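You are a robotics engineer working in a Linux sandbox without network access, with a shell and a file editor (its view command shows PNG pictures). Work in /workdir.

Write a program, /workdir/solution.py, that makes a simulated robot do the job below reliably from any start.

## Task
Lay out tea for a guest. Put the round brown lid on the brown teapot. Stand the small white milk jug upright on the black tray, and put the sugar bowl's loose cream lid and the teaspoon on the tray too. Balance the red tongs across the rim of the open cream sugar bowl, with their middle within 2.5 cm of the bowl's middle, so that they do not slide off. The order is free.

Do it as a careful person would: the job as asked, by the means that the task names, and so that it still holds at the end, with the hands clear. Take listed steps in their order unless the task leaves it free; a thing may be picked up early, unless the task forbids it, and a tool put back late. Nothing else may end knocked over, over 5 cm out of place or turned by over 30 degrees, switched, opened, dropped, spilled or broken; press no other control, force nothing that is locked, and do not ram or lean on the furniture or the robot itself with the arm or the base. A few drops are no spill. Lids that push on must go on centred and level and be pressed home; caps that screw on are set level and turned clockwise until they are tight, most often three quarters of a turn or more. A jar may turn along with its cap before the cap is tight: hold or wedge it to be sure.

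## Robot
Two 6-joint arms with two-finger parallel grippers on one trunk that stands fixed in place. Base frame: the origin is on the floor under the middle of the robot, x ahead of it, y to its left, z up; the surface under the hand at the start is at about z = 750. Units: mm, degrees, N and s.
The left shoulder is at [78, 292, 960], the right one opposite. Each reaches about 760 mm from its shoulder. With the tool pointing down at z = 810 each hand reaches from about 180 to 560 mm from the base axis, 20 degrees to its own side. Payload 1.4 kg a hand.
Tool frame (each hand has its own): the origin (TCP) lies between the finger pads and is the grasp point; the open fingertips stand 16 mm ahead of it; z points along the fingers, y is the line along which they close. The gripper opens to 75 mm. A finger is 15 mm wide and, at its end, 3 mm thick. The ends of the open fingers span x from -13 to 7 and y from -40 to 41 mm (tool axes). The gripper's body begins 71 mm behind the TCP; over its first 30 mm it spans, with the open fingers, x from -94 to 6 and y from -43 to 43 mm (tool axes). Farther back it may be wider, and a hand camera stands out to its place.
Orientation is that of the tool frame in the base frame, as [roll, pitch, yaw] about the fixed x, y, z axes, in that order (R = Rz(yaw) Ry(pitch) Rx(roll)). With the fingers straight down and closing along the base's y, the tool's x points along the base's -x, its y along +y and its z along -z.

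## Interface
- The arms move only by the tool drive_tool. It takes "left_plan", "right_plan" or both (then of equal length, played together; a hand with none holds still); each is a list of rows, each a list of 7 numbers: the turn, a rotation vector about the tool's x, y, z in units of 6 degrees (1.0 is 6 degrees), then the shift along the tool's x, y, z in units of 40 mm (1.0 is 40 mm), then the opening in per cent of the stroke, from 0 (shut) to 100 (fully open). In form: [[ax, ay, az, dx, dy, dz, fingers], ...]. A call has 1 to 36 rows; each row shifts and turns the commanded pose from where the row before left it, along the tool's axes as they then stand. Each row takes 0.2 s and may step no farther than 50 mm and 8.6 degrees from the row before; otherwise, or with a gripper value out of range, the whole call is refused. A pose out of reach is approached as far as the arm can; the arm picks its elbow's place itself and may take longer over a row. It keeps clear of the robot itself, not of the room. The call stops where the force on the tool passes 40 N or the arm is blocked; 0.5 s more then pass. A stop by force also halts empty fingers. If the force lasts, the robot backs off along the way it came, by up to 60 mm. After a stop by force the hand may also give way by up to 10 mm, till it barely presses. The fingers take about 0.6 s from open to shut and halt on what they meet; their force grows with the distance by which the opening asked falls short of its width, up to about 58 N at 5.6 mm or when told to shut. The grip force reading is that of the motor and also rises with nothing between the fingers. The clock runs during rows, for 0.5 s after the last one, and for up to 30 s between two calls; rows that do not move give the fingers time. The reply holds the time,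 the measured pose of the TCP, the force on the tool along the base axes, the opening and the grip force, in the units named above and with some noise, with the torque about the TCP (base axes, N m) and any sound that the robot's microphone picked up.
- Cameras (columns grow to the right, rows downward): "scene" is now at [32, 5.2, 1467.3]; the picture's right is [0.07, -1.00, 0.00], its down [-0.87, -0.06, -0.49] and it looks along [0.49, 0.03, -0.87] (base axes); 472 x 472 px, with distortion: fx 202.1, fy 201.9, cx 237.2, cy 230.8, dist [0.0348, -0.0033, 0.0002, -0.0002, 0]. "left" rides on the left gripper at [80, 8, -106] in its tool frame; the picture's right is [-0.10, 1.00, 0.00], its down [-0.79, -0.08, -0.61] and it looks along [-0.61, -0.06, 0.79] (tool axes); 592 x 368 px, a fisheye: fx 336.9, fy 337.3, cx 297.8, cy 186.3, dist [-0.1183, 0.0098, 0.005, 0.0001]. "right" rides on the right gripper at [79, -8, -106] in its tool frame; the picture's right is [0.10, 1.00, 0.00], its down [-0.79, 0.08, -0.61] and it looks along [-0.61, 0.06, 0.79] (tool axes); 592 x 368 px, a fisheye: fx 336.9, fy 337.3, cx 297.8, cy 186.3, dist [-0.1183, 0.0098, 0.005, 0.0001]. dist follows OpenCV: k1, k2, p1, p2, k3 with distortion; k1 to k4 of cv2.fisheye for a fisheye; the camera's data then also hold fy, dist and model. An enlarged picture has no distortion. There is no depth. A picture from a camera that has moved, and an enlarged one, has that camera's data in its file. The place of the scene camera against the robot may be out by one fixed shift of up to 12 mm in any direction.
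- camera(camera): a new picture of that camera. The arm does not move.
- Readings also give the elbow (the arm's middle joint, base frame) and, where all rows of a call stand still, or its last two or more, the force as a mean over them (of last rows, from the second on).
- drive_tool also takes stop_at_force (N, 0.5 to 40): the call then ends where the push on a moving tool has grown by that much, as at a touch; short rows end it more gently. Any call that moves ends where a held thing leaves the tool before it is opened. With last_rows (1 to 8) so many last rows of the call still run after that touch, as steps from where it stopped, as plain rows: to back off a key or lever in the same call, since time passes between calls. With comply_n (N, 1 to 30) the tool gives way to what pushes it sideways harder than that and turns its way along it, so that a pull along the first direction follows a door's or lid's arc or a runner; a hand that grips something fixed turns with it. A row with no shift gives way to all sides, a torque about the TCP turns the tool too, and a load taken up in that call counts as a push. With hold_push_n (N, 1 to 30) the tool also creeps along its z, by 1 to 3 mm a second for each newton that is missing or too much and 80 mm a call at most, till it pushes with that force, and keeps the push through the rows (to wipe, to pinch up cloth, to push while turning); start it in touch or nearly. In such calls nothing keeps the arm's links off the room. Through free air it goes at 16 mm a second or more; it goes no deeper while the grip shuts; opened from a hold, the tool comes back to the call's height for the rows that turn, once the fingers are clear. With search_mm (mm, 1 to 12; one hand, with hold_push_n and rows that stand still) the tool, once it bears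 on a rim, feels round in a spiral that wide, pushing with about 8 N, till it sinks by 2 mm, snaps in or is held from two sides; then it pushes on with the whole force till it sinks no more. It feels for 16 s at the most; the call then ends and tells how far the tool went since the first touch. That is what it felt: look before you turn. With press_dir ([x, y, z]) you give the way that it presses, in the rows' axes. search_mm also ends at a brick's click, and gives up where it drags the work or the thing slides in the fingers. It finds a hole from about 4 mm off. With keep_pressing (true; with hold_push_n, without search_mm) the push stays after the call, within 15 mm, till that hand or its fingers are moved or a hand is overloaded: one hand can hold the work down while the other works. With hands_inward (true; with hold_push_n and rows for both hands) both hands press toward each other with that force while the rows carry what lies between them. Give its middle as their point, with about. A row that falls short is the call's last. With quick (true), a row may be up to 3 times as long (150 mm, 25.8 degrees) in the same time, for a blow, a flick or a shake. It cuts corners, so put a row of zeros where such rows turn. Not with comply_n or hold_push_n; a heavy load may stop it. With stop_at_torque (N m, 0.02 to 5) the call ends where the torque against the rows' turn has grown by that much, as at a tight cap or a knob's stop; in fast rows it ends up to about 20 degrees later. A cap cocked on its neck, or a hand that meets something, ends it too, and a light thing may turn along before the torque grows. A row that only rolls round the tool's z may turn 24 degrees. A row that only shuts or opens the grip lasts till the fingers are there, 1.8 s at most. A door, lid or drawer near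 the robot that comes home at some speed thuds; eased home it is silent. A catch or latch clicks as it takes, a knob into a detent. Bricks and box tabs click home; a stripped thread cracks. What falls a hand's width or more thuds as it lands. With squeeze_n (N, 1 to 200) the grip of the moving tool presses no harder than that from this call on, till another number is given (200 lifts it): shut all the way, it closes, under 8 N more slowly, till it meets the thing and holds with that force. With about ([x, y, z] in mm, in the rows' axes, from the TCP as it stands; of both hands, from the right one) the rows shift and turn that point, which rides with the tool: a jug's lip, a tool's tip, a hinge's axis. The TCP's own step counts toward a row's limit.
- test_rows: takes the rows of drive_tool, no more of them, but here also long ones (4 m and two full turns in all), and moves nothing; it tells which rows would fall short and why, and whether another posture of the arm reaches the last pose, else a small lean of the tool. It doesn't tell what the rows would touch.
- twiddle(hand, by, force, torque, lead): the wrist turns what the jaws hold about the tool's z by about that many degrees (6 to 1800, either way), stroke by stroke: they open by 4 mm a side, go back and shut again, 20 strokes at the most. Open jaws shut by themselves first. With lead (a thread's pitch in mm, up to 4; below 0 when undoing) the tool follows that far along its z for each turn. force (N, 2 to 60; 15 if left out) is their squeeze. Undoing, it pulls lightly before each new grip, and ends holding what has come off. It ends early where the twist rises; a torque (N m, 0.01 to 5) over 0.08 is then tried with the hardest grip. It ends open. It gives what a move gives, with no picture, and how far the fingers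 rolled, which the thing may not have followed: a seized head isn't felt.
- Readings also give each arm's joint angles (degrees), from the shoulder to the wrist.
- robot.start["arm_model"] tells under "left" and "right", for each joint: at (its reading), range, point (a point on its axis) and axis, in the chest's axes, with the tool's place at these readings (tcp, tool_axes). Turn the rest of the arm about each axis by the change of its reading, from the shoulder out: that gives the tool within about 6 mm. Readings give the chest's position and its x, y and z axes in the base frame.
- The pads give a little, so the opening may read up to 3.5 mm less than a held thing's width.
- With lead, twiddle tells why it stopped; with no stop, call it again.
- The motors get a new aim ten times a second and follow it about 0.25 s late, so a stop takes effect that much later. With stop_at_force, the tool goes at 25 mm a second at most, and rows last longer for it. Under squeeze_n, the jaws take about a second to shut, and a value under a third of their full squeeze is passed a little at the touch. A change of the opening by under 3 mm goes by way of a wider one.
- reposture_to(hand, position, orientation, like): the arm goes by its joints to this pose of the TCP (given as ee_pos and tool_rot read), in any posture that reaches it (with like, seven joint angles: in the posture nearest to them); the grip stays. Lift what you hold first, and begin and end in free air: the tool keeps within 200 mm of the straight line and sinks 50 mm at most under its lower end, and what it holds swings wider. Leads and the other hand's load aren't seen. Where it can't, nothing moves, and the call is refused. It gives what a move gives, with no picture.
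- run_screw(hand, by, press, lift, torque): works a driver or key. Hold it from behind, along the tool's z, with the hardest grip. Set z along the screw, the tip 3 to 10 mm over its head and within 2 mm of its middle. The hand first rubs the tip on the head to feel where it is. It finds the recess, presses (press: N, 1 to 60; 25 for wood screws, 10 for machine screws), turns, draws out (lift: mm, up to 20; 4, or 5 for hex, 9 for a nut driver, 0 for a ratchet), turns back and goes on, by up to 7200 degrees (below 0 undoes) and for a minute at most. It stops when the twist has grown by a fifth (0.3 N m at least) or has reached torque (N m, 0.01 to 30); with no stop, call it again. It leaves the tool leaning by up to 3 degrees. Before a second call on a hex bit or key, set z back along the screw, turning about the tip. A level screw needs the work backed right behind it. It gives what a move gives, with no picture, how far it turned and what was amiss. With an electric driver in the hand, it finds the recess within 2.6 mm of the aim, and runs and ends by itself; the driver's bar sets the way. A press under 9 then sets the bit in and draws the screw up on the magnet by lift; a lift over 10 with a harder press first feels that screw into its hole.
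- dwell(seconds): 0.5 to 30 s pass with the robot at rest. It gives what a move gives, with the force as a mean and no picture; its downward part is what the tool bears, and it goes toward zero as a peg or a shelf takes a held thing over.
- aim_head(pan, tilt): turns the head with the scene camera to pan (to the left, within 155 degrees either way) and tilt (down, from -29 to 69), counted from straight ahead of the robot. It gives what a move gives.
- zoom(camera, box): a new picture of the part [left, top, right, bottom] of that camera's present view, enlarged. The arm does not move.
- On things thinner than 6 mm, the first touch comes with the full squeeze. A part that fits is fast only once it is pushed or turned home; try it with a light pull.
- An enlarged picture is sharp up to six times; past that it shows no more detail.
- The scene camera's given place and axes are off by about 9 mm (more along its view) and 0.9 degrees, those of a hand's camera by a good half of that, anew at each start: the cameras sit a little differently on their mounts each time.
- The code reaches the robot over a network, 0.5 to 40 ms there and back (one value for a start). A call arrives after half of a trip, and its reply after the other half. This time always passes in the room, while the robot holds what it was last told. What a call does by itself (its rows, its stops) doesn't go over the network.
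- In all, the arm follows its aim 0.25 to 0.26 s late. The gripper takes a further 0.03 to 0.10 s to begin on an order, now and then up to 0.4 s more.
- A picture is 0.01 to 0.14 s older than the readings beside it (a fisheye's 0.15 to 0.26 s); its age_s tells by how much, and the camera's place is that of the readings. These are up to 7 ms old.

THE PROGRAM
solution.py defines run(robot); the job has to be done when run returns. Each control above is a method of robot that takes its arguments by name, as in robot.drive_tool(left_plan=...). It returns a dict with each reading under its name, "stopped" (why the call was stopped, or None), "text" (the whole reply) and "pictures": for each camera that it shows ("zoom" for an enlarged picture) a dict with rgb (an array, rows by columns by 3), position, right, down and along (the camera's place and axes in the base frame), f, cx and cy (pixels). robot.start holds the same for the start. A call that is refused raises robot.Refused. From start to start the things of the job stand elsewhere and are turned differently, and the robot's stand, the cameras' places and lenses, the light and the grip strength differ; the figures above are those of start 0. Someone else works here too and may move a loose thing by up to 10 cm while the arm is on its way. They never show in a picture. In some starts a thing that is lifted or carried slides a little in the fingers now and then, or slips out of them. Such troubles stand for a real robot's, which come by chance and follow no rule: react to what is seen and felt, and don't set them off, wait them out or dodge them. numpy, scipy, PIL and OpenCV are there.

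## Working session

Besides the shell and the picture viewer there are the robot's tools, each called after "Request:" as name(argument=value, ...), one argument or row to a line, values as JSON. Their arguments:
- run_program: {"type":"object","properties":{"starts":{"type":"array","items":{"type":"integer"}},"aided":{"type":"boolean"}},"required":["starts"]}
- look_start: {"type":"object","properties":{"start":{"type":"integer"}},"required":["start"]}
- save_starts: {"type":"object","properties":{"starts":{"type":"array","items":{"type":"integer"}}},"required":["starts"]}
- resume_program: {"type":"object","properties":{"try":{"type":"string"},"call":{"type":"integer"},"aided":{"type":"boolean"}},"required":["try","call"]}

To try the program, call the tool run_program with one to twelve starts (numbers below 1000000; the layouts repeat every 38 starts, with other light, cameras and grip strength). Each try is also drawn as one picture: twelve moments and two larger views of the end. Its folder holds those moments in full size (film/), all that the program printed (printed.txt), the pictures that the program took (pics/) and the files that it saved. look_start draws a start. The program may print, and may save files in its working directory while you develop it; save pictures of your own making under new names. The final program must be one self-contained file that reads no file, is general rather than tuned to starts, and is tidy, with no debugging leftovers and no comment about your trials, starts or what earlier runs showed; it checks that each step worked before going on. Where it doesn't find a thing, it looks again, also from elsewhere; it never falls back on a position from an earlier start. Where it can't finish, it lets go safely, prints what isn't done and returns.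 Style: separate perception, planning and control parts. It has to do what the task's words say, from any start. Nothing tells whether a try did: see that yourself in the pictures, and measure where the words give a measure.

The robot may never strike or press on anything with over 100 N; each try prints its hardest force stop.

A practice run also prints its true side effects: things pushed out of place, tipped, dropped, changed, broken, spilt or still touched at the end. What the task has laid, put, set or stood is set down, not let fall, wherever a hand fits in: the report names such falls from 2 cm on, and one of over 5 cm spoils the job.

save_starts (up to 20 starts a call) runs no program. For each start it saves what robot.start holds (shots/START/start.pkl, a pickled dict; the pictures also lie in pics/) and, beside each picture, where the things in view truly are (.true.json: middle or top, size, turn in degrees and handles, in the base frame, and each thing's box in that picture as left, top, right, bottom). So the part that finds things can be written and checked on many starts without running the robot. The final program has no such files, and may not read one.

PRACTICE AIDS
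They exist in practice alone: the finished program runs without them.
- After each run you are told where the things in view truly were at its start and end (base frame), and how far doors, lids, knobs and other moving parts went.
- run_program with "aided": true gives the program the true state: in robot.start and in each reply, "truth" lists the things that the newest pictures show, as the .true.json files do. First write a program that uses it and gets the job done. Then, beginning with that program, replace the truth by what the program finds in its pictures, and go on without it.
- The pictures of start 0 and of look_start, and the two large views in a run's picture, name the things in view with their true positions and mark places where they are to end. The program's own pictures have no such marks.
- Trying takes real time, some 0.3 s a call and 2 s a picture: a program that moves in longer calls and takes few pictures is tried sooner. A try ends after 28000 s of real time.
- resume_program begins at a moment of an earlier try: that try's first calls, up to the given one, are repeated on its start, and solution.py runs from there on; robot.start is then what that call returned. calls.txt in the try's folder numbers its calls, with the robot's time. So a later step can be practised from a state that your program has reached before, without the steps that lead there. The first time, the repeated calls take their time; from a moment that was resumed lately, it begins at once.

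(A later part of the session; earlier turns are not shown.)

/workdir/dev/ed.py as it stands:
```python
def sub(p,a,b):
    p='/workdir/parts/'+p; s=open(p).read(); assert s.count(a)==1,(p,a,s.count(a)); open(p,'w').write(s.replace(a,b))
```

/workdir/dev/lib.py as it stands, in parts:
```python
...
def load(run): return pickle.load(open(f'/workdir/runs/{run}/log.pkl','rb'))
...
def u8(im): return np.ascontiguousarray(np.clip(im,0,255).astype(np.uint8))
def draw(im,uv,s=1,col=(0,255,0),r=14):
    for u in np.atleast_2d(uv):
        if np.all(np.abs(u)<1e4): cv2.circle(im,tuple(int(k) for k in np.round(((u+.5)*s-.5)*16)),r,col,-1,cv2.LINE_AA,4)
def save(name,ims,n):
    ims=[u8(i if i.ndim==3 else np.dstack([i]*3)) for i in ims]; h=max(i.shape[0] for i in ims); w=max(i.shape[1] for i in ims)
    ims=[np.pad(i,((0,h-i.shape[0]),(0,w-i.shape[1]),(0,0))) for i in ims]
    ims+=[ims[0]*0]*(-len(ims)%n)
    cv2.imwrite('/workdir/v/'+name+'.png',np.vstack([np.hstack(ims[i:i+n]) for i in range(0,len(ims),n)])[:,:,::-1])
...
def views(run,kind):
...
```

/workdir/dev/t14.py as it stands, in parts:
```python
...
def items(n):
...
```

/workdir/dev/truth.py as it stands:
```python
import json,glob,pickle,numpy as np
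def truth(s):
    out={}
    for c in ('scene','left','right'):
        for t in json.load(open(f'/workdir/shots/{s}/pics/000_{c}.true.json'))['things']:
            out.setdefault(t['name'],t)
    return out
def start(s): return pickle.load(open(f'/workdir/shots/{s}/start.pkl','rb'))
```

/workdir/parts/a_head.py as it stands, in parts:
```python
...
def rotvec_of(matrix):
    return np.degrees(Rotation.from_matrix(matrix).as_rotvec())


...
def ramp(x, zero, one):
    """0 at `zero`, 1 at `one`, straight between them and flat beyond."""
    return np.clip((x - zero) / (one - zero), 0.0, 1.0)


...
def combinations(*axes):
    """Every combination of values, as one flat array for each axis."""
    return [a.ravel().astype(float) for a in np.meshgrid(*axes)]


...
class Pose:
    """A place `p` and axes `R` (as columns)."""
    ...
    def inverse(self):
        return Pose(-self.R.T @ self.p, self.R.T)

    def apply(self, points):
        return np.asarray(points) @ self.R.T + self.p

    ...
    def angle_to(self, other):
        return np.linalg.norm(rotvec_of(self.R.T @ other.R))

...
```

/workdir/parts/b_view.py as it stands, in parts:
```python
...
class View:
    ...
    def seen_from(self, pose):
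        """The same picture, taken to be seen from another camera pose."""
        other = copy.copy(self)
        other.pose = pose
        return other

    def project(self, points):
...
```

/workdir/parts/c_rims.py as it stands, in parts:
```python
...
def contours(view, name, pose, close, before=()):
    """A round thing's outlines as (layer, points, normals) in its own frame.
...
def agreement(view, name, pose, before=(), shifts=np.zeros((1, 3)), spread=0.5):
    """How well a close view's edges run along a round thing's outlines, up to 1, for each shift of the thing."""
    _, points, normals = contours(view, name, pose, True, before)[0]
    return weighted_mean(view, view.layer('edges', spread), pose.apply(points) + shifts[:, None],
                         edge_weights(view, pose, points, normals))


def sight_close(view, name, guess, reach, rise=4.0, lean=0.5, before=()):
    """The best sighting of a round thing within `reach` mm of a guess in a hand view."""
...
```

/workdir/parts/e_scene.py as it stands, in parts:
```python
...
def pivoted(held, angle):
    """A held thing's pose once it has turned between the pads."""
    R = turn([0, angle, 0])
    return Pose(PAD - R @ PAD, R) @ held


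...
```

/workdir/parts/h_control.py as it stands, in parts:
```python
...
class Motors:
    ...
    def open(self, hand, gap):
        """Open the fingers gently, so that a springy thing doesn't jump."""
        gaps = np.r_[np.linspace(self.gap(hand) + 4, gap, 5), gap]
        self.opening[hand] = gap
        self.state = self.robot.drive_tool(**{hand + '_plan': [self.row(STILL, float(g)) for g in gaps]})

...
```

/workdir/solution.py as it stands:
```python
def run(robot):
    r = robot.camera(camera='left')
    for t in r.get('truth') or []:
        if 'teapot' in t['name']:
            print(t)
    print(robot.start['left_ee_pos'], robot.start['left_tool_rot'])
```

Request:
resume_program(
  try="052_start517",
  call=89,
  aided=true,
)

```text
start 517: the program ran to its end; ended at 91 s after 1 calls; force stops 0; side effects: teapot lid is still touched; picture: runs/054_start517/film.png
truly, at the start (base frame, mm): teapot lid middle [622.0, 204.0, 770.0], turned -22.0 degrees; teapot middle [618.0, 395.0, 797.0], turned -99.0 degrees; milk jug middle [558.0, -60.0, 800.0], turned 0.0 degrees; tea tray top [410.0, -270.0, 755.0], turned -90.0 degrees; sugar bowl lid middle [555.0, 46.0, 768.0], turned -10.0 degrees; teaspoon middle [296.0, 54.0, 757.0], turned 114.0 degrees; tongs middle [450.0, 293.0, 765.0], turned -90.0 degrees; sugar bowl middle [295.0, 300.0, 782.0], turned 36.0 degrees; leather tray middle [410.0, -270.0, 761.0], turned -90.0 degrees; top desk drawer middle [459.0, 80.0, 613.0], slid to 0.0 (shut 0.0, open 360.0)
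truly, at the end (base frame, mm): teapot lid middle [621.0, 393.0, 859.0], turned -3.0 degrees; teapot middle [618.0, 395.0, 797.0], turned -99.0 degrees; milk jug middle [558.0, -60.0, 800.0], turned 0.0 degrees; tea tray top [410.0, -270.0, 755.0], turned -90.0 degrees; sugar bowl lid middle [555.0, 46.0, 768.0], turned -10.0 degrees; teaspoon middle [296.0, 54.0, 757.0], turned 114.0 degrees; tongs middle [450.0, 293.0, 765.0], turned -90.0 degrees; sugar bowl middle [295.0, 300.0, 782.0], turned 36.0 degrees; stoneware cup middle [769.0, 275.0, 785.0], turned 44.0 degrees; mobile phone middle [613.0, 579.0, 755.0], turned -84.0 degrees; stoneware cup middle [768.0, 187.0, 785.0], turned 111.0 degrees; earbud case lid middle [732.0, 646.0, 770.0], turned to -0.0 degrees (shut 0.0, open 100.0); stoneware cup middle [877.0, 279.0, 785.0], turned -90.0 degrees; earbud case middle [732.0, 646.0, 757.0], turned -66.0 degrees; lipstick middle [774.0, 653.0, 755.0], turned -74.0 degrees; stoneware cup middle [868.0, 187.0, 785.0], turned -23.0 degrees
truly, parts that move: top desk drawer slides from 0 (shut) to 360 (open) mm: 0 at the start, 0 to 0 on the way, 0 at the end; kettle lid turns from 0 (shut) to 80 (open) degrees: 0 at the start, 0 to 0 on the way, 0 at the end; kettle switch turns from 0 (shut) to 14 (open) degrees: 0 at the start, 0 to 0 on the way, 0 at the end; earbud case lid turns from 0 (shut) to 100 (open) degrees: -0 at the start, -0 to -0 on the way, -0 at the end
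{'name': 'teapot lid', 'centre': [621.0, 393.0, 859.0], 'size': [73.0, 73.0, 40.0], 'yaw': -3.0, 'tilt': 4, 'foot_top_z': [836.0, 881.0], 'handles': [[620.0, 393.0, 875.0]]}
{'name': 'teapot', 'centre': [618.0, 395.0, 797.0], 'size': [213.0, 117.0, 94.0], 'yaw': -99.0, 'tilt': 0, 'foot_top_z': [750.0, 844.0], 'handles': [[603.0, 296.0, 804.0]]}
[615.8, 394.4, 876.5] [-179.3, 37.9, -171.0]
```

```bash
cd /workdir/dev; cat > t105.py <<'EOF'
from lib import *
ims=[]
for run,idx in (('052_start513',(69,77)),('052_start517',(69,77)),('047_start501',(68,76))):
    for o in views(run,'hand'):
        if o['i'] not in idx: continue
        v=o['view']; tv=v.seen_from(o['tool'].inverse()@v.pose); held=Pose(*o['held'])
        print(run,o['i'],'prior',agreement(tv,POT_LID,held)[0].round(2),held.apply(GRIPS[POT_LID].point),'world tilt',(o['tool'].R@held.R)[:2,2]*57.3)
        if o['i']==idx[0]: h0=held
        res=[]
        for ang in (-8,-4,-2,0,2,4,8):
            s=sight_close(tv,POT_LID,pivoted(h0,ang),10,5.0,0.5); res.append(s)
            print('    ',ang,round(s.support,3),s.pose.apply(GRIPS[POT_LID].point),rotvec_of(s.pose.R@h0.R.T))
        s=sight_close(tv,POT_LID,h0,10,5.0,5.0); print('   free',round(s.support,3),s.pose.apply(GRIPS[POT_LID].point),rotvec_of(s.pose.R@h0.R.T))
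        S=3; im=cv2.resize(u8(v.rgb),None,fx=S,fy=S,interpolation=cv2.INTER_CUBIC)
        for p,c in ((res[3].pose,(0,255,0)),(s.pose,(255,0,255))):
            _,pts,_=contours(tv,POT_LID,p,True)[0]; draw(im,tv.project(p.apply(pts)),S,c,18)
        c=np.round(tv.project(s.pose.apply(15*UP))*S).astype(int); ims.append(im[max(c[1]-230,0):c[1]+230,c[0]-280:c[0]+280])
save('a',[ims[i] for i in (0,2,4,1,3,5)],3)
EOF
python3 t105.py
```

```text
052_start513 69 prior 0.32 [ 0.59  0.   10.59] world tilt [0.32 0.01]
     -8 0.668 [-1.36  0.14  8.6 ] [ 0.31 -7.37 -0.15]
     -4 0.792 [-2.06  0.16  9.68] [ 0.23 -2.6  -0.12]
     -2 0.803 [-2.47 -0.    9.94] [-0.08 -0.39  0.05]
     0 0.809 [-2.52 -0.03  9.88] [-0.15  0.57  0.09]
     2 0.806 [-2.52 -0.04  9.74] [-0.17  1.19  0.1 ]
     4 0.804 [-2.56 -0.02  9.62] [-0.18  1.67  0.11]
     8 0.843 [-1.4  -0.03  6.03] [-0.34  4.26  0.23]
   free 0.802 [-2.52 -0.05  9.79] [-0.19  0.87  0.11]
052_start513 77 prior 0.85 [-1.4  -0.03  6.03] world tilt [-0.32 -0.21]
     -8 0.695 [-0.76 -0.36  8.55] [ 0.1  -7.23 -0.05]
     -4 0.821 [-1.51 -0.21  9.46] [ 0.21 -2.41 -0.11]
     -2 0.831 [-1.41 -0.37  9.37] [-0.15 -0.86  0.09]
     0 0.822 [-1.27 -0.26  8.84] [-0.27  0.36  0.16]
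     2 0.816 [-1.12 -0.14  8.4 ] [-0.26  1.12  0.15]
     4 0.824 [-1.03 -0.03  8.17] [-0.12  1.72  0.07]
     8 0.837 [-2.62 -0.01  8.52] [-0.2   3.97  0.13]
   free 0.83 [-1.27 -0.38  8.81] [-0.42  0.55  0.25]
052_start517 69 prior 0.74 [-0.61  0.    9.44] world tilt [0.23 0.12]
     -8 0.615 [-1.15 -0.08  9.99] [ 0.02 -7.85 -0.01]
     -4 0.756 [-2.18 -0.43 10.93] [-0.41 -3.1   0.27]
     -2 0.794 [-2.74 -0.33 11.72] [-0.13 -0.17  0.09]
     0 0.811 [-2.72 -0.33 11.57] [-0.15  0.2   0.11]
     2 0.804 [-3.17 -0.11 11.6 ] [ 0.    1.15 -0.  ]
     4 0.82 [-2.43 -0.3  10.9 ] [-0.19  0.86  0.14]
     8 0.829 [-1.73 -0.08  9.32] [-0.07  3.05  0.05]
   free 0.798 [-2.32 -0.29 11.18] [-0.16 -0.18  0.11]
052_start517 77 prior 0.8 [-1.73 -0.08  9.32] world tilt [0.16 0.21]
     -8 0.646 [-0.27 -0.23  8.83] [ 0.57 -7.83 -0.34]
     -4 0.782 [-1.51 -0.33 10.41] [ 0.25 -2.4  -0.16]
     -2 0.8 [-2.15 -0.63 11.13] [-0.36  0.11  0.25]
     0 0.809 [-0.85  0.08  9.32] [ 0.1   0.27 -0.07]
     2 0.81 [-0.7  -0.03  8.92] [ 0.01  0.68 -0.01]
     4 0.813 [-0.62  0.15  8.62] [ 0.09  1.04 -0.07]
     8 0.794 [-2.42 -0.64  9.45] [-0.33  3.62  0.26]
   free 0.809 [-0.84  0.1   9.29] [ 0.13  0.34 -0.09]
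047_start501 68 prior 0.42 [ 0.48 -0.   11.12] world tilt [ 0.1  -0.03]
     -8 0.665 [-0.91 -0.1   9.35] [ 0.23 -6.99 -0.11]
     -4 0.824 [-1.28 -0.02  9.85] [ 0.41 -1.98 -0.22]
     -2 0.832 [-1.47 -0.12  9.8 ] [ 0.28 -0.47 -0.15]
     0 0.844 [-1.59 -0.24  9.76] [ 0.15  0.32 -0.08]
     2 0.847 [-1.56 -0.23  9.57] [ 0.13  0.74 -0.08]
     4 0.85 [-1.53 -0.18  9.5 ] [ 0.19  1.39 -0.12]
     8 0.822 [-1.3  -0.12  8.63] [ 0.09  4.6  -0.06]
   free 0.845 [-1.6  -0.22  9.73] [ 0.17  0.43 -0.1 ]
047_start501 76 prior 0.8 [-1.86 -0.19  9.57] world tilt [ 0.18 -0.03]
     -8 0.677 [-0.16 -0.36  8.45] [-0.12 -7.95  0.06]
     -4 0.781 [-0.53 -0.45  9.15] [ 0.35 -2.02 -0.19]
     -2 0.796 [-0.58 -0.55  9.08] [ 0.14 -0.79 -0.08]
     0 0.806 [-1.36 -0.3   9.8 ] [ 0.23  0.29 -0.13]
     2 0.8 [-1.66 -0.43  9.85] [ 0.12  0.97 -0.07]
     4 0.786 [-0.44 -0.44  8.17] [ 0.14  1.75 -0.08]
     8 0.748 [-2.09 -0.22  8.34] [ 0.38  4.42 -0.25]
   free 0.805 [-1.39 -0.22  9.8 ] [ 0.32  0.38 -0.19]
```

View /workdir/v/a.png

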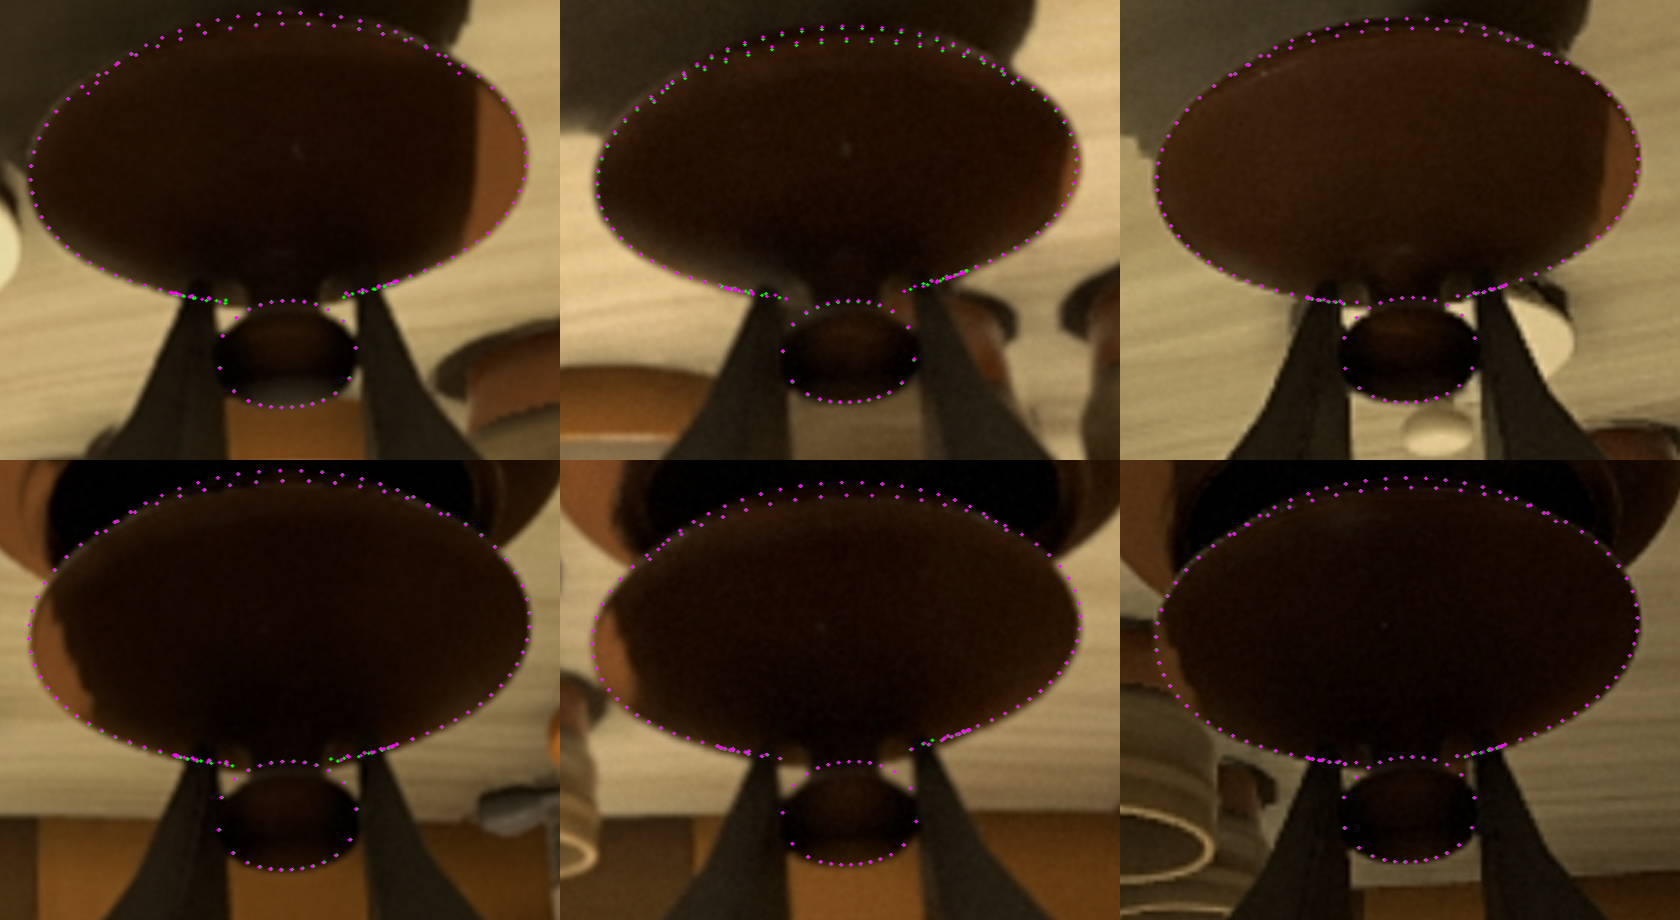

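```bash
cd /workdir/dev; cat > t106.py <<'EOF'
from lib import *
out=[]
runs=[d.split('/')[-1] for p in ('031','032','033','034','035','036','037','041','042','043','047','048','052') for d in sorted(glob.glob(f'/workdir/runs/{p}_*'))]
for k,run in enumerate(runs):
    if k%2!=int(sys.argv[1]) or not os.path.exists(f'/workdir/runs/{run}/views.pkl'): continue
    n={}
    try:
      for o in views(run,'hand'):
        name=o['load']
        if name not in LIDS: continue
        n[name]=n.get(name,0)+1
        t=[t for t in (o['truth'] or []) if t['name']==name]
        if n[name]>3 and not t: continue
        if n[name]>6: continue
        v=o['view']; tv=v.seen_from(o['tool'].inverse()@v.pose); held=Pose(*o['held'])
        c=[]
        for angle,lean in zip(*combinations(np.arange(-24,25,8),(0.5,5.0))):
            s=sight_close(tv,name,pivoted(held,angle),10,5.0,lean); c.append((angle,lean,s.support,s.pose.p,s.pose.R))
        out.append(dict(run=run,i=o['i'],n=n[name],name=name,tool=(o['tool'].p,o['tool'].R),held=(held.p,held.R),prior=agreement(tv,name,held)[0],c=c,t=t and t[0]))
    except Exception as e: print(run,e)
pickle.dump(out,open(f'/tmp/inhand{sys.argv[1]}.pkl','wb')); print(len(out))
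EOF
time (timeout 570 python3 t106.py 0 & timeout 570 python3 t106.py 1; wait)
```

```text
319
325
real	3m50.264s
user	7m17.394s
sys	0m14.277s
```

```bash
cd /workdir/dev; cat > t107.py <<'EOF'
from lib import *
D=pickle.load(open('/tmp/inhand0.pkl','rb'))+pickle.load(open('/tmp/inhand1.pkl','rb'))
def tilt(d,R): return np.degrees(np.arccos(min((d['tool'][1]@R)[2,2],1)))
def choose(d,pen,bonus=0.04,only=None):
    held=Pose(*d['held']); rated=[(d['prior']+bonus,held)]
    for a,l,s,p,R in d['c']:
        if s>0.45 and (only is None or only(a,l)): rated.append((s-pen(Pose(p,R).angle_to(held),a),Pose(p,R)))
    return max(rated,key=lambda x:x[0])[1]
rules={'0.005':(lambda x,a:0.005*x,),'0.01':(lambda x,a:0.01*x,),'0.015':(lambda x,a:0.015*x,),
 'sat .06':(lambda x,a:0.06*ramp(x,0,4)+0.002*x,),'sat .08':(lambda x,a:0.08*ramp(x,0,5)+0.002*x,),'sat .1':(lambda x,a:0.1*ramp(x,0,5)+0.002*x,),
 'start':(lambda x,a:0.005*x+0.05*(a!=0),),'free only':(lambda x,a:0.005*x,0.04,lambda a,l:l>1),'free sat':(lambda x,a:0.06*ramp(x,0,4)+0.002*x,0.04,lambda a,l:l>1)}
for name in LIDS:
  T=[d for d in D if d['t'] and d['name']==name]; F=[d for d in D if d['n']==1 and d['name']==name]
  print(name,len(T),len(F),'true tilts',np.percentile([d['t'].get('tilt') or 0 for d in T],[50,90,97,100]))
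  for r,args in rules.items():
    e=np.array([tilt(d,choose(d,*args).R)-(d['t'].get('tilt') or 0) for d in T]); f=np.array([choose(d,*args).angle_to(Pose(*d['held'])) for d in F])
    print('  %-10s'%r,'rms %.2f'%np.sqrt((e**2).mean()),'>2.5:',(e>2.5).sum(),'<-2.5:',(e<-2.5).sum(),'max',e.min().round(1),e.max().round(1),'| first looks turned >1.5,2.5,4,7:',[(f>x).sum() for x in (1.5,2.5,4,7)])
EOF
python3 t107.py | sed 's/np.int64//g'
```

```text
teapot lid 318 117 true tilts [ 1.  3.  9. 14.]
  0.005      rms 1.24 >2.5: 10 <-2.5: 6 max -5.4 7.4 | first looks turned >1.5,2.5,4,7: [(18), (15), (3), (0)]
  0.01       rms 1.23 >2.5: 4 <-2.5: 5 max -5.4 9.6 | first looks turned >1.5,2.5,4,7: [(7), (5), (0), (0)]
  0.015      rms 1.23 >2.5: 4 <-2.5: 5 max -5.4 9.6 | first looks turned >1.5,2.5,4,7: [(4), (2), (0), (0)]
  sat .06    rms 1.11 >2.5: 3 <-2.5: 6 max -5.4 7.4 | first looks turned >1.5,2.5,4,7: [(3), (1), (0), (0)]
  sat .08    rms 1.23 >2.5: 4 <-2.5: 5 max -5.4 9.6 | first looks turned >1.5,2.5,4,7: [(3), (1), (0), (0)]
  sat .1     rms 1.22 >2.5: 4 <-2.5: 5 max -5.4 9.6 | first looks turned >1.5,2.5,4,7: [(3), (1), (0), (0)]
  start      rms 1.17 >2.5: 4 <-2.5: 5 max -5.4 7.4 | first looks turned >1.5,2.5,4,7: [(2), (1), (0), (0)]
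  free only  rms 1.08 >2.5: 4 <-2.5: 4 max -4.4 7.4 | first looks turned >1.5,2.5,4,7: [(4), (1), (1), (0)]
  free sat   rms 1.22 >2.5: 5 <-2.5: 4 max -4.4 9.6 | first looks turned >1.5,2.5,4,7: [(2), (0), (0), (0)]
sugar bowl lid 145 103 true tilts [1.  1.6 2.  5. ]
  0.005      rms 0.77 >2.5: 0 <-2.5: 0 max -1.8 2.1 | first looks turned >1.5,2.5,4,7: [(5), (0), (0), (0)]
  0.01       rms 0.75 >2.5: 0 <-2.5: 0 max -1.8 2.1 | first looks turned >1.5,2.5,4,7: [(3), (0), (0), (0)]
  0.015      rms 0.70 >2.5: 0 <-2.5: 0 max -1.8 1.4 | first looks turned >1.5,2.5,4,7: [(0), (0), (0), (0)]
  sat .06    rms 0.70 >2.5: 0 <-2.5: 0 max -1.8 1.4 | first looks turned >1.5,2.5,4,7: [(0), (0), (0), (0)]
  sat .08    rms 0.70 >2.5: 0 <-2.5: 0 max -1.8 1.4 | first looks turned >1.5,2.5,4,7: [(0), (0), (0), (0)]
  sat .1     rms 0.69 >2.5: 0 <-2.5: 0 max -1.8 1.4 | first looks turned >1.5,2.5,4,7: [(0), (0), (0), (0)]
  start      rms 0.73 >2.5: 0 <-2.5: 0 max -1.8 1.8 | first looks turned >1.5,2.5,4,7: [(1), (0), (0), (0)]
  free only  rms 0.81 >2.5: 1 <-2.5: 0 max -1.8 3.0 | first looks turned >1.5,2.5,4,7: [(6), (0), (0), (0)]
  free sat   rms 0.75 >2.5: 0 <-2.5: 0 max -1.8 2.3 | first looks turned >1.5,2.5,4,7: [(2), (0), (0), (0)]
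```

```bash
cd /workdir; ls; ls parts; wc -l parts/*; grep -n "def round_in_hand" -A70 parts/e_scene.py
```

```text
__pycache__
build.sh
dev
parts
parts_bak_0
parts_bak_1
parts_bak_2
parts_bak_3
parts_bak_4
parts_v1
pics
release.sh
runs
shots
solution.py
start0
v
a_head.py
a_kin.py
a_models.py
b_view.py
c_rims.py
d_stencil.py
e_hand.py
e_scene.py
f_calib.py
g_plan.py
h_control.py
i_job.py
   135 parts/a_head.py
    35 parts/a_kin.py
   179 parts/a_models.py
   164 parts/b_view.py
   231 parts/c_rims.py
   117 parts/d_stencil.py
    35 parts/e_hand.py
   290 parts/e_scene.py
   147 parts/f_calib.py
   303 parts/g_plan.py
   255 parts/h_control.py
   324 parts/i_job.py
  2215 total
257:def round_in_hand(view, name, held):
258-    """How a round thing sits in the hand now, turned or slid down; as before if the view doesn't tell.
259-
260-    The jug's rim shows nearly edge on and says little about its tilt, so it takes more to believe that it has turned.
261-    """
262-    reach, rise, caution = (6, 2.0, 0.02) if name == JUG else (10, 5.0, 0.005)
263-    slides, leans = ((0, 7, 14, 21), [0.5]) if name == JUG else ([0], (0.5, 5.0))
264-    rated = [(agreement(view, name, held)[0] + 0.04, held)]
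265-    for angle, slide, lean in zip(*combinations(np.arange(-24, 25, 8), slides, leans)):
266-        seen = sight_close(view, name, pivoted(held.shifted(-slide * held.R[:, 2]), angle), reach, rise, lean)
267-        if seen.support > 0.45:
268-            rated.append((seen.support - caution * seen.pose.angle_to(held) - 0.005 * slide, seen.pose))
269-    dbg('  held', *[a for r, p in [max(rated, key=lambda item: item[0])] for a in (r, p.apply(GRIPS[name].point), 'tilt', rotvec_of(p.R @ held.R.T))])
270-    return max(rated, key=lambda item: item[0])[1]
271-
272-
273-def tongs_in_hand(view, first, held):
274-    """How the squeezed tongs sit in the hand now, given the view and their pose from when they were grasped."""
275-    def red_along(view, pose):
276-        pixels = view.project(pose.apply(strip))
277-        red = sample(view.layer('red, not brown'), pixels).max(0)
278-        return np.where(pixels[..., 1].min(0) > 0, red, np.nan)
279-
280-    def slid(angle, x, z):
281-        return pivoted(held, angle).shifted(vec(x, 0, z))
282-
283-    strip = block(np.arange(-120, 121, 1.5), np.arange(-12, 13, 2), [18]).reshape(13, -1, 3)
284-    red, best = red_along(first, held), np.zeros(3)
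285-    for step in (3, 1):
286-        slides = best + step * block(np.arange(-12, 13), np.arange(-4, 5), np.arange(-2, 4))
287-        misfits = vec(*[np.nanmean((red_along(view, slid(*slide)) - red) ** 2) for slide in slides])
288-        best = slides[np.argmin(misfits + slides**2 @ [2e-5, 1e-4, 2e-4])]
289-    dbg('  held', best, misfits.min())
290-    return slid(*best)
```

```bash
cd /workdir; cat dev/t107.py; cat build.sh; cat release.sh; grep -n "round_in_hand" parts/*
```

```text
from lib import *
D=pickle.load(open('/tmp/inhand0.pkl','rb'))+pickle.load(open('/tmp/inhand1.pkl','rb'))
def tilt(d,R): return np.degrees(np.arccos(min((d['tool'][1]@R)[2,2],1)))
def choose(d,pen,bonus=0.04,only=None):
    held=Pose(*d['held']); rated=[(d['prior']+bonus,held)]
    for a,l,s,p,R in d['c']:
        if s>0.45 and (only is None or only(a,l)): rated.append((s-pen(Pose(p,R).angle_to(held),a),Pose(p,R)))
    return max(rated,key=lambda x:x[0])[1]
rules={'0.005':(lambda x,a:0.005*x,),'0.01':(lambda x,a:0.01*x,),'0.015':(lambda x,a:0.015*x,),
 'sat .06':(lambda x,a:0.06*ramp(x,0,4)+0.002*x,),'sat .08':(lambda x,a:0.08*ramp(x,0,5)+0.002*x,),'sat .1':(lambda x,a:0.1*ramp(x,0,5)+0.002*x,),
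 'start':(lambda x,a:0.005*x+0.05*(a!=0),),'free only':(lambda x,a:0.005*x,0.04,lambda a,l:l>1),'free sat':(lambda x,a:0.06*ramp(x,0,4)+0.002*x,0.04,lambda a,l:l>1)}
for name in LIDS:
  T=[d for d in D if d['t'] and d['name']==name]; F=[d for d in D if d['n']==1 and d['name']==name]
  print(name,len(T),len(F),'true tilts',np.percentile([d['t'].get('tilt') or 0 for d in T],[50,90,97,100]))
  for r,args in rules.items():
    e=np.array([tilt(d,choose(d,*args).R)-(d['t'].get('tilt') or 0) for d in T]); f=np.array([choose(d,*args).angle_to(Pose(*d['held'])) for d in F])
    print('  %-10s'%r,'rms %.2f'%np.sqrt((e**2).mean()),'>2.5:',(e>2.5).sum(),'<-2.5:',(e<-2.5).sum(),'max',e.min().round(1),e.max().round(1),'| first looks turned >1.5,2.5,4,7:',[(f>x).sum() for x in (1.5,2.5,4,7)])
#!/bin/bash
# usage: build.sh [experiment file]
cd /workdir
cat parts/[a-y]_*.py $1 dev/rec.py > solution.py
python3 -m py_compile solution.py
#!/bin/bash
cd /workdir
cat parts/[a-y]_*.py | grep -v '^ *dbg(' > solution.py
python3 -m py_compile solution.py
parts/e_scene.py:257:def round_in_hand(view, name, held):
parts/i_job.py:205:            arm.held = round_in_hand(in_tool_axes(view, arm), arm.load, arm.held)
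```

```bash
cd /workdir; grep -n "def ramp" -A5 parts/*; cd dev; python3 t107.py
```

```text
parts/a_head.py:70:def ramp(x, zero, one):
parts/a_head.py-71-    """0 at `zero`, 1 at `one`, straight between them and flat beyond."""
parts/a_head.py-72-    return np.clip((x - zero) / (one - zero), 0.0, 1.0)
parts/a_head.py-73-
parts/a_head.py-74-
parts/a_head.py-75-def line(a, b, count):
teapot lid 318 117 true tilts [ 1.  3.  9. 14.]
  0.005      rms 1.24 >2.5: 10 <-2.5: 6 max -5.4 7.4 | first looks turned >1.5,2.5,4,7: [np.int64(18), np.int64(15), np.int64(3), np.int64(0)]
  0.01       rms 1.23 >2.5: 4 <-2.5: 5 max -5.4 9.6 | first looks turned >1.5,2.5,4,7: [np.int64(7), np.int64(5), np.int64(0), np.int64(0)]
  0.015      rms 1.23 >2.5: 4 <-2.5: 5 max -5.4 9.6 | first looks turned >1.5,2.5,4,7: [np.int64(4), np.int64(2), np.int64(0), np.int64(0)]
  sat .06    rms 1.11 >2.5: 3 <-2.5: 6 max -5.4 7.4 | first looks turned >1.5,2.5,4,7: [np.int64(3), np.int64(1), np.int64(0), np.int64(0)]
  sat .08    rms 1.23 >2.5: 4 <-2.5: 5 max -5.4 9.6 | first looks turned >1.5,2.5,4,7: [np.int64(3), np.int64(1), np.int64(0), np.int64(0)]
  sat .1     rms 1.22 >2.5: 4 <-2.5: 5 max -5.4 9.6 | first looks turned >1.5,2.5,4,7: [np.int64(3), np.int64(1), np.int64(0), np.int64(0)]
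  start      rms 1.17 >2.5: 4 <-2.5: 5 max -5.4 7.4 | first looks turned >1.5,2.5,4,7: [np.int64(2), np.int64(1), np.int64(0), np.int64(0)]
  free only  rms 1.08 >2.5: 4 <-2.5: 4 max -4.4 7.4 | first looks turned >1.5,2.5,4,7: [np.int64(4), np.int64(1), np.int64(1), np.int64(0)]
  free sat   rms 1.22 >2.5: 5 <-2.5: 4 max -4.4 9.6 | first looks turned >1.5,2.5,4,7: [np.int64(2), np.int64(0), np.int64(0), np.int64(0)]
sugar bowl lid 145 103 true tilts [1.  1.6 2.  5. ]
  0.005      rms 0.77 >2.5: 0 <-2.5: 0 max -1.8 2.1 | first looks turned >1.5,2.5,4,7: [np.int64(5), np.int64(0), np.int64(0), np.int64(0)]
  0.01       rms 0.75 >2.5: 0 <-2.5: 0 max -1.8 2.1 | first looks turned >1.5,2.5,4,7: [np.int64(3), np.int64(0), np.int64(0), np.int64(0)]
  0.015      rms 0.70 >2.5: 0 <-2.5: 0 max -1.8 1.4 | first looks turned >1.5,2.5,4,7: [np.int64(0), np.int64(0), np.int64(0), np.int64(0)]
  sat .06    rms 0.70 >2.5: 0 <-2.5: 0 max -1.8 1.4 | first looks turned >1.5,2.5,4,7: [np.int64(0), np.int64(0), np.int64(0), np.int64(0)]
  sat .08    rms 0.70 >2.5: 0 <-2.5: 0 max -1.8 1.4 | first looks turned >1.5,2.5,4,7: [np.int64(0), np.int64(0), np.int64(0), np.int64(0)]
  sat .1     rms 0.69 >2.5: 0 <-2.5: 0 max -1.8 1.4 | first looks turned >1.5,2.5,4,7: [np.int64(0), np.int64(0), np.int64(0), np.int64(0)]
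  start      rms 0.73 >2.5: 0 <-2.5: 0 max -1.8 1.8 | first looks turned >1.5,2.5,4,7: [np.int64(1), np.int64(0), np.int64(0), np.int64(0)]
  free only  rms 0.81 >2.5: 1 <-2.5: 0 max -1.8 3.0 | first looks turned >1.5,2.5,4,7: [np.int64(6), np.int64(0), np.int64(0), np.int64(0)]
  free sat   rms 0.75 >2.5: 0 <-2.5: 0 max -1.8 2.3 | first looks turned >1.5,2.5,4,7: [np.int64(2), np.int64(0), np.int64(0), np.int64(0)]
```

```bash
cd /workdir; cat parts/i_job.py
```

```text
# ======================================================================================
# The job
# ======================================================================================

# Pitch, swing and height of the looks that calibrate a hand; the second set is for when the first isn't enough.
CALIBRATION_LOOKS = (((15, -25, 945), (35, 0, 925), (20, 25, 935)), ((25, -10, 960), (10, 10, 930), (30, 30, 970)))
# Bearing, distance, swing and pitch of the looks with which a hand searches the desk.
SEARCH_LOOKS = ((25, 420, -55, 20), (10, 270, 0, -5), (-45, 270, 0, -5), (-45, 450, 55, 25), (-10, 480, 0, 25))
# Shifts along and across the line of sight with which the teapot's lid is tried, and how far it sinks from the rim.
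LID_NUDGES = ((-1, 0), (-1, 0), (1.5, 0), (-3.5, 0), (4, 0), (-1, 2), (-1, -2))
LID_SINK = 6.5
MOST_MOVES, MOST_FAILURES, MOST_SEARCHES = 22, 7, 3
TASKS = {POT_LID: 'the lid is not on the teapot', BOWL_LID: "the sugar bowl's lid is not on the tray",
         SPOON: 'the teaspoon is not on the tray', JUG: 'the milk jug is not on the tray',
         TONGS: 'the tongs are not across the sugar bowl'}


class Job:
    """Looks at the desk, moves one thing, and looks again, until all is laid out.

    A thing is `settled` once a hand has set it down and as long as the head sees it in its place.
    """

    def __init__(self, robot):
        self.robot = robot
        self.motors = Motors(robot)
        self.cameras = Cameras(robot, self.motors)
        self.arms = {hand: Arm(self.motors, hand) for hand in HANDS}
        self.things, self.bare = {}, np.zeros((0, 3))
        self.failed, self.empty_places, self.doubted = [], [], []
        self.settled = set()
        self.tongs_grasped = None
        self.searches = 0

    def work(self):
        self.motors.drive({hand: [PARKED[hand]] for hand in HANDS})
        self.robot.aim_head(pan=8, tilt=56)
        self.calibrate()
        self.survey()
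        for _ in range(MOST_MOVES):
            move = choose_move(self.next_up(), self.things, self.bare, self.failed)
            if move is None and not self.may_search():
                break
            went_well = move is not None and self.carry_out(move)
            self.survey()
            if went_well and move.final and move.name not in self.settled:
                print('The %s did not stay in place.' % move.name)
                self.failed.append(move)

    def unfinished(self):
        return [name for name in GOALS if name not in self.settled]

    def next_up(self):
        """The unfinished things that can be tried now; those that keep failing come last."""
        failures = Counter(move.name for move in self.failed)
        return [name for name in sorted(self.unfinished(), key=lambda name: failures[name] // 2)
                if {name, GOALS[name]} <= self.things.keys() and failures[name] < MOST_FAILURES]

    def missing(self):
        return SHAPES.keys() - self.things.keys()

    def may_search(self):
        return bool(self.missing()) and self.searches < MOST_SEARCHES

    # ---- Getting to know the desk ----

    def calibrate(self):
        for _ in range(3):
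            plan = self.cameras.desk()
            things = {name: pose for name in RIMS if (pose := find_round(plan, name))}
            if len(things) >= 3:
                break
        if not things:
            raise Setback('none of the china is in sight')
        calibration, looks, hands = Calibration(plan, things), [], HANDS
        for styles in CALIBRATION_LOOKS:
            for hand in hands:
                own = []
                for style in styles:
                    self.arms[hand].swing(look_pose(hand, self.cameras.mounts[hand], style, things))
                    own.append(self.cameras.raw_look(hand))
                self.arms[hand].swing(PARKED[hand])
                looks += own
                mount = find_mount([look.view for look in looks if look.hand == hand], self.cameras.mounts[hand])
                dbg('mount', mount and mount.p - self.cameras.mounts[hand].p)
                calibration.arms[hand].mount = mount or self.cameras.mounts[hand]
                for look in own:
                    hide_gripper(look.view, calibration.arms[hand].mount, FULL_GAP)
            agreed = calibration.solve(looks)
            dbg('calib', agreed, calibration.head, *[a.errors for a in calibration.arms.values()])
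            hands = [hand for hand in HANDS
                     if agreed[hand] < 5 or calibration.arms[hand].mount is self.cameras.mounts[hand]]
            if not hands:
                break
        self.cameras.head = calibration.head
        for hand, arm in self.arms.items():
            arm.model = calibration.arms[hand]

    def read(self, plan):
        """The things in a plan view; a spoon that has long been missing is believed more readily."""
        return read_desk(plan, self.things, self.empty_places, 0.72 - 0.07 * self.searches * (SPOON not in self.things))

    def survey(self):
        """Find all things afresh; one that may be hidden now keeps the place where it last was."""
        plan = self.cameras.desk()
        seen = self.read(plan)
        for name in (POT_LID, TONGS):
            if GOALS[name] in seen and name not in seen and is_done(name, self.things):
                del self.things[name]
        self.things.update(seen)
        self.bare = bare_places(plan)
        dbg('survey', len(seen), len(self.bare), {n: np.r_[p.p, bearing(p.R[:, 0])].round(1).tolist() for n, p in seen.items()})
        if self.may_search():
            self.searches += 1
            self.search()
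        self.settled = {name for name in self.settled if is_done(name, self.things)}

    def search(self):
        """Look for missing things with the hands' cameras."""
        for hand, arm in self.arms.items():
            side = 1 if hand == 'left' else -1
            for angle, radius, swing, pitch in SEARCH_LOOKS:
                if missing := self.missing():
                    arm.swing(Pose(level(SHOULDERS[hand]) + radius * heading(side * angle) + 950 * UP,
                                   pointing(side * (angle + swing), pitch)))
                    view = self.cameras.look(arm)
                    seen = self.read(plan_view([view], view.pose.p, *DESK_AREA))
                    dbg('search', missing, list(seen))
                    self.things.update({name: seen[name] for name in missing & seen.keys()})
            arm.swing(PARKED[hand])

    def refind(self, view, name, reach):
        """Measure a thing in a hand view."""
        found = locate(view, name, self.things, reach)
        if found is None:
            raise Setback('the hand camera does not find the %s' % name)
        self.things[name] = found
        return found

    # ---- Moving one thing ----

    def carry_out(self, move):
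        """Make a move and take the hand out of the way. False if there was a setback."""
        arm, origin, went_well = self.arms[move.hand], self.things[move.name], True
        dbg('MOVE', move.name, move.hand, move.cost, move.final, np.degrees(np.arcsin(-move.grasp.R[2, 0])), move.grasp.p, move.goal.p)
        try:
            if self.take(arm, move):
                self.put(arm, move.seats)
        except Setback as why:
            print('Moving the %s: %s.' % (move.name, why))
            dbg('SETBACK', why)
            self.failed.append(move)
            self.recover(arm, origin)
            went_well = False
        arm.withdraw(self.things)
        return went_well

    def take(self, arm, move):
        """Grasp and lift a thing. False if a close look shows that there is no need to."""
        name, planned = move.name, self.things[move.name]
        self.motors.opening[arm.hand] = GRIPS[name].gap
        lookout = first_look_pose(name, arm.hand, move.grasp, self.things)
        arm.travel(lookout, self.things)
        arm.approach(lookout, 5, 15)
        view = self.cameras.look(arm)
        if name == TONGS and (pose := tongs_on_side(view, planned)):
            for step in plan_tipping(move.grasp, pose, self.things):
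                arm.approach(step, 2, 6)
            raise Setback('they had to be laid flat first')
        try:
            pose = self.refind(view, name, 20)
        except Setback:
            self.empty_places.append(planned.p)
            self.things.pop(name)
            raise
        arm.approach(moved_along(move.grasp, name, planned, pose).shifted((36 if name == JUG else 20) * UP), 3, 10)
        view = self.cameras.look(arm)
        if name == POT_LID and is_done(name, self.things) and lid_is_seated(view, self.things[TEAPOT]):
            self.settled.add(name)
            return False
        pose = self.refind(view, name, 8)
        grasp = moved_along(move.grasp, name, planned, pose)
        if name == SPOON:
            pose = pose.shifted(arm.creep(grasp, deepest=18 if lies_flat(pose) else 6) * UP)
            arm.relax()
        else:
            arm.approach(grasp, 1.5, 5)
        dbg('pad at', arm.where().local(pose.apply(GRIPS[name].point)), pose.p[2])
        arm.grasp(name, pose)
        if name == TONGS:
            self.tongs_grasped = in_tool_axes(self.cameras.look(arm), arm), arm.held
        arm.rise(LIFT)
        self.watch_load(arm)
        return True

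    def watch_load(self, arm):
        """Look whether the thing is still in the hand and how it sits there. Returns the view."""
        view = self.cameras.look(arm)
        arm.check_load()
        if arm.load == TONGS:
            arm.held = tongs_in_hand(in_tool_axes(view, arm), *self.tongs_grasped)
        elif arm.load in RIMS:
            arm.held = round_in_hand(in_tool_axes(view, arm), arm.load, arm.held)
        return view

    def carry(self, arm, seats):
        """Bring the held thing upright over one of the seats. Returns its pose on that seat and the view of it."""
        for _ in range(3):
            held = arm.held
            carry = plan_carry(arm.load, arm.hand, arm.where(), held, seats, self.things)
            if carry is None:
                raise Setback('there is no way to carry it')
            _, goal, way = carry
            dbg('carry', carry[0], goal.p, max(p.p[2] for p in way) - way[0].p[2])
            arm.follow(way[1:], 25)
            view = self.watch_load(arm)
            if support_of(arm.load, goal.p[2]) == BOWL and arm.held.angle_to(self.tongs_grasped[1]) > 7:
                raise Setback('they have slid in the fingers')
            if held.angle_to(arm.held) < 7 and within_reach(arm.hand, goal @ arm.held.inverse()):
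                break
        return goal, view

    def put(self, arm, seats):
        """Carry the held thing to one of the seats, set it down and let go."""
        name = arm.load
        goal, view = self.carry(arm, seats)
        on_teapot = support_of(name, goal.p[2]) == TEAPOT
        if on_teapot:
            goal = self.seat_lid(arm, goal)
        else:
            goal = self.aim_at_seat(arm, goal, view)
            above = arm.creep(goal @ arm.held.inverse())
            dbg('  touch', above)
            if above > 15:
                raise Setback('something is in its place')
        arm.let_go()
        self.things[name] = goal
        if on_teapot:
            arm.rise(18)
        if not on_teapot or lid_is_seated(self.cameras.look(arm), self.things[TEAPOT]):
            self.settled.add(name)
        arm.rise(HOVER - 18 * on_teapot)

    def aim_at_seat(self, arm, goal, view, reach=22):
        """The held thing's goal as it is now, from a view of what is to bear it."""
        name, tray = arm.load, self.things.get(TRAY)
        before = [(name, arm.where() @ arm.held)] if name in RIMS else []
        if support := support_of(name, goal.p[2]):
            old = self.things[support]
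            if found := locate(view, support, self.things, reach, before):
                self.things[support] = found
                return goal.shifted(found.p - old.p)
            self.doubt(support)
        elif tray and on_tray(tray, goal.p):
            before += [(other, self.things[other]) for other in ({JUG, BOWL_LID} - {name}) & self.things.keys()]
            if not tray_is_at(view, tray, goal.p, before):
                self.doubt(TRAY)
        return goal

    def doubt(self, support):
        """Give up the move, unless the head has seen the support again at a place where a hand missed it before."""
        place = self.things[support].p
        if not any(span(place - other) < 15 for other in self.doubted):
            self.doubted.append(place)
            raise Setback('the %s is not where it was' % support)

    def seat_lid(self, arm, goal):
        """Centre the lid over the teapot by sight and lower it till it has sunk into the opening.

        A lid that leans sinks with its near edge only; drawn back to that side, the rest of it clears the rim.
        """
        reach = 22
        for along, across in LID_NUDGES:
            for _ in range(3):
                arm.approach((goal @ arm.held.inverse()).shifted((LID_SINK + 12) * UP), 2.5, 8)
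                expected, goal, reach = goal, self.aim_at_seat(arm, goal, self.watch_load(arm), reach), 8
                if np.linalg.norm(goal.p - expected.p) < 6:
                    break
            tool = arm.where()
            outward = unit(np.cross(tool.R[:, 1], UP))
            shift = (along + grazing_error(tool)) * outward + across * np.cross(UP, outward)
            on_rim = (goal @ arm.held.inverse()).shifted(shift + LID_SINK * UP)
            arm.approach(on_rim.shifted(6 * UP), 1, 4)
            above = arm.creep(on_rim, 3.0)
            dbg('  lid above', above)
            if above < -LID_SINK / 2:
                if not lies_flat(goal):
                    arm.slide(-7 * outward)
                return goal
        raise Setback('it does not sink into the opening')

    def recover(self, arm, origin):
        """Set a held thing back where it came from, or else down where it is, and clear the hand."""
        with suppress(Setback):
            if arm.load and not has_fallen(arm.load, origin):
                arm.rise(12)
                self.put(arm, Seats(origin.p[None], np.zeros(1)))
                return
        self.set_down(arm)
        arm.rise(HOVER)

    def set_down(self, arm):
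        """Lower whatever is between the fingers till something bears it, and let go."""
        if arm.holds_anything():
            with suppress(Setback):
                arm.creep(arm.where().shifted((DESK - (arm.where() @ arm.held).p[2]) * UP))
            arm.let_go()


def run(robot):
    job = Job(robot)
    try:
        job.work()
    except Exception as why:  # Whatever the reason, nothing may be left in a hand.
        print('Stopped: %s.' % why)
        dbg(traceback.format_exc())
        for arm in job.arms.values():
            with suppress(robot.Refused):
                job.set_down(arm)
                arm.withdraw(job.things)
    unfinished = job.unfinished()
    print('Not done: %s.' % '; '.join(TASKS[name] for name in unfinished) if unfinished else 'Tea is laid out.')
```

```bash
cd /workdir/dev; python3 - <<'EOF'
from ed import sub
sub('e_scene.py', '''    The jug's rim shows nearly edge on and says little about its tilt, so it takes more to believe that it has turned.
    """
    reach, rise, caution = (6, 2.0, 0.02) if name == JUG else (10, 5.0, 0.005)
''', '''    A rim fits a slight tilt nearly as well as none, so a turn must fit clearly better to be believed. The jug's rim
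    shows almost edge on and says least about its tilt.
    """
    def caution(turn):
        return 0.02 * turn if name == JUG else 0.06 * ramp(turn, 0, 4) + 0.002 * turn

    reach, rise = (6, 2.0) if name == JUG else (10, 5.0)
''')
sub('e_scene.py', "seen.support - caution * seen.pose.angle_to(held) - 0.005 * slide", "seen.support - caution(seen.pose.angle_to(held)) - 0.005 * slide")
EOF
cd /workdir; sed -n 255,278p parts/e_scene.py; ./build.sh
```

```text
def round_in_hand(view, name, held):
    """How a round thing sits in the hand now, turned or slid down; as before if the view doesn't tell.

    A rim fits a slight tilt nearly as well as none, so a turn must fit clearly better to be believed. The jug's rim
    shows almost edge on and says least about its tilt.
    """
    def caution(turn):
        return 0.02 * turn if name == JUG else 0.06 * ramp(turn, 0, 4) + 0.002 * turn

    reach, rise = (6, 2.0) if name == JUG else (10, 5.0)
    slides, leans = ((0, 7, 14, 21), [0.5]) if name == JUG else ([0], (0.5, 5.0))
    rated = [(agreement(view, name, held)[0] + 0.04, held)]
    for angle, slide, lean in zip(*combinations(np.arange(-24, 25, 8), slides, leans)):
        seen = sight_close(view, name, pivoted(held.shifted(-slide * held.R[:, 2]), angle), reach, rise, lean)
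        if seen.support > 0.45:
            rated.append((seen.support - caution(seen.pose.angle_to(held)) - 0.005 * slide, seen.pose))
    dbg('  held', *[a for r, p in [max(rated, key=lambda item: item[0])] for a in (r, p.apply(GRIPS[name].point), 'tilt', rotvec_of(p.R @ held.R.T))])
    return max(rated, key=lambda item: item[0])[1]


def tongs_in_hand(view, first, held):
    """How the squeezed tongs sit in the hand now, given the view and their pose from when they were grasped."""
```

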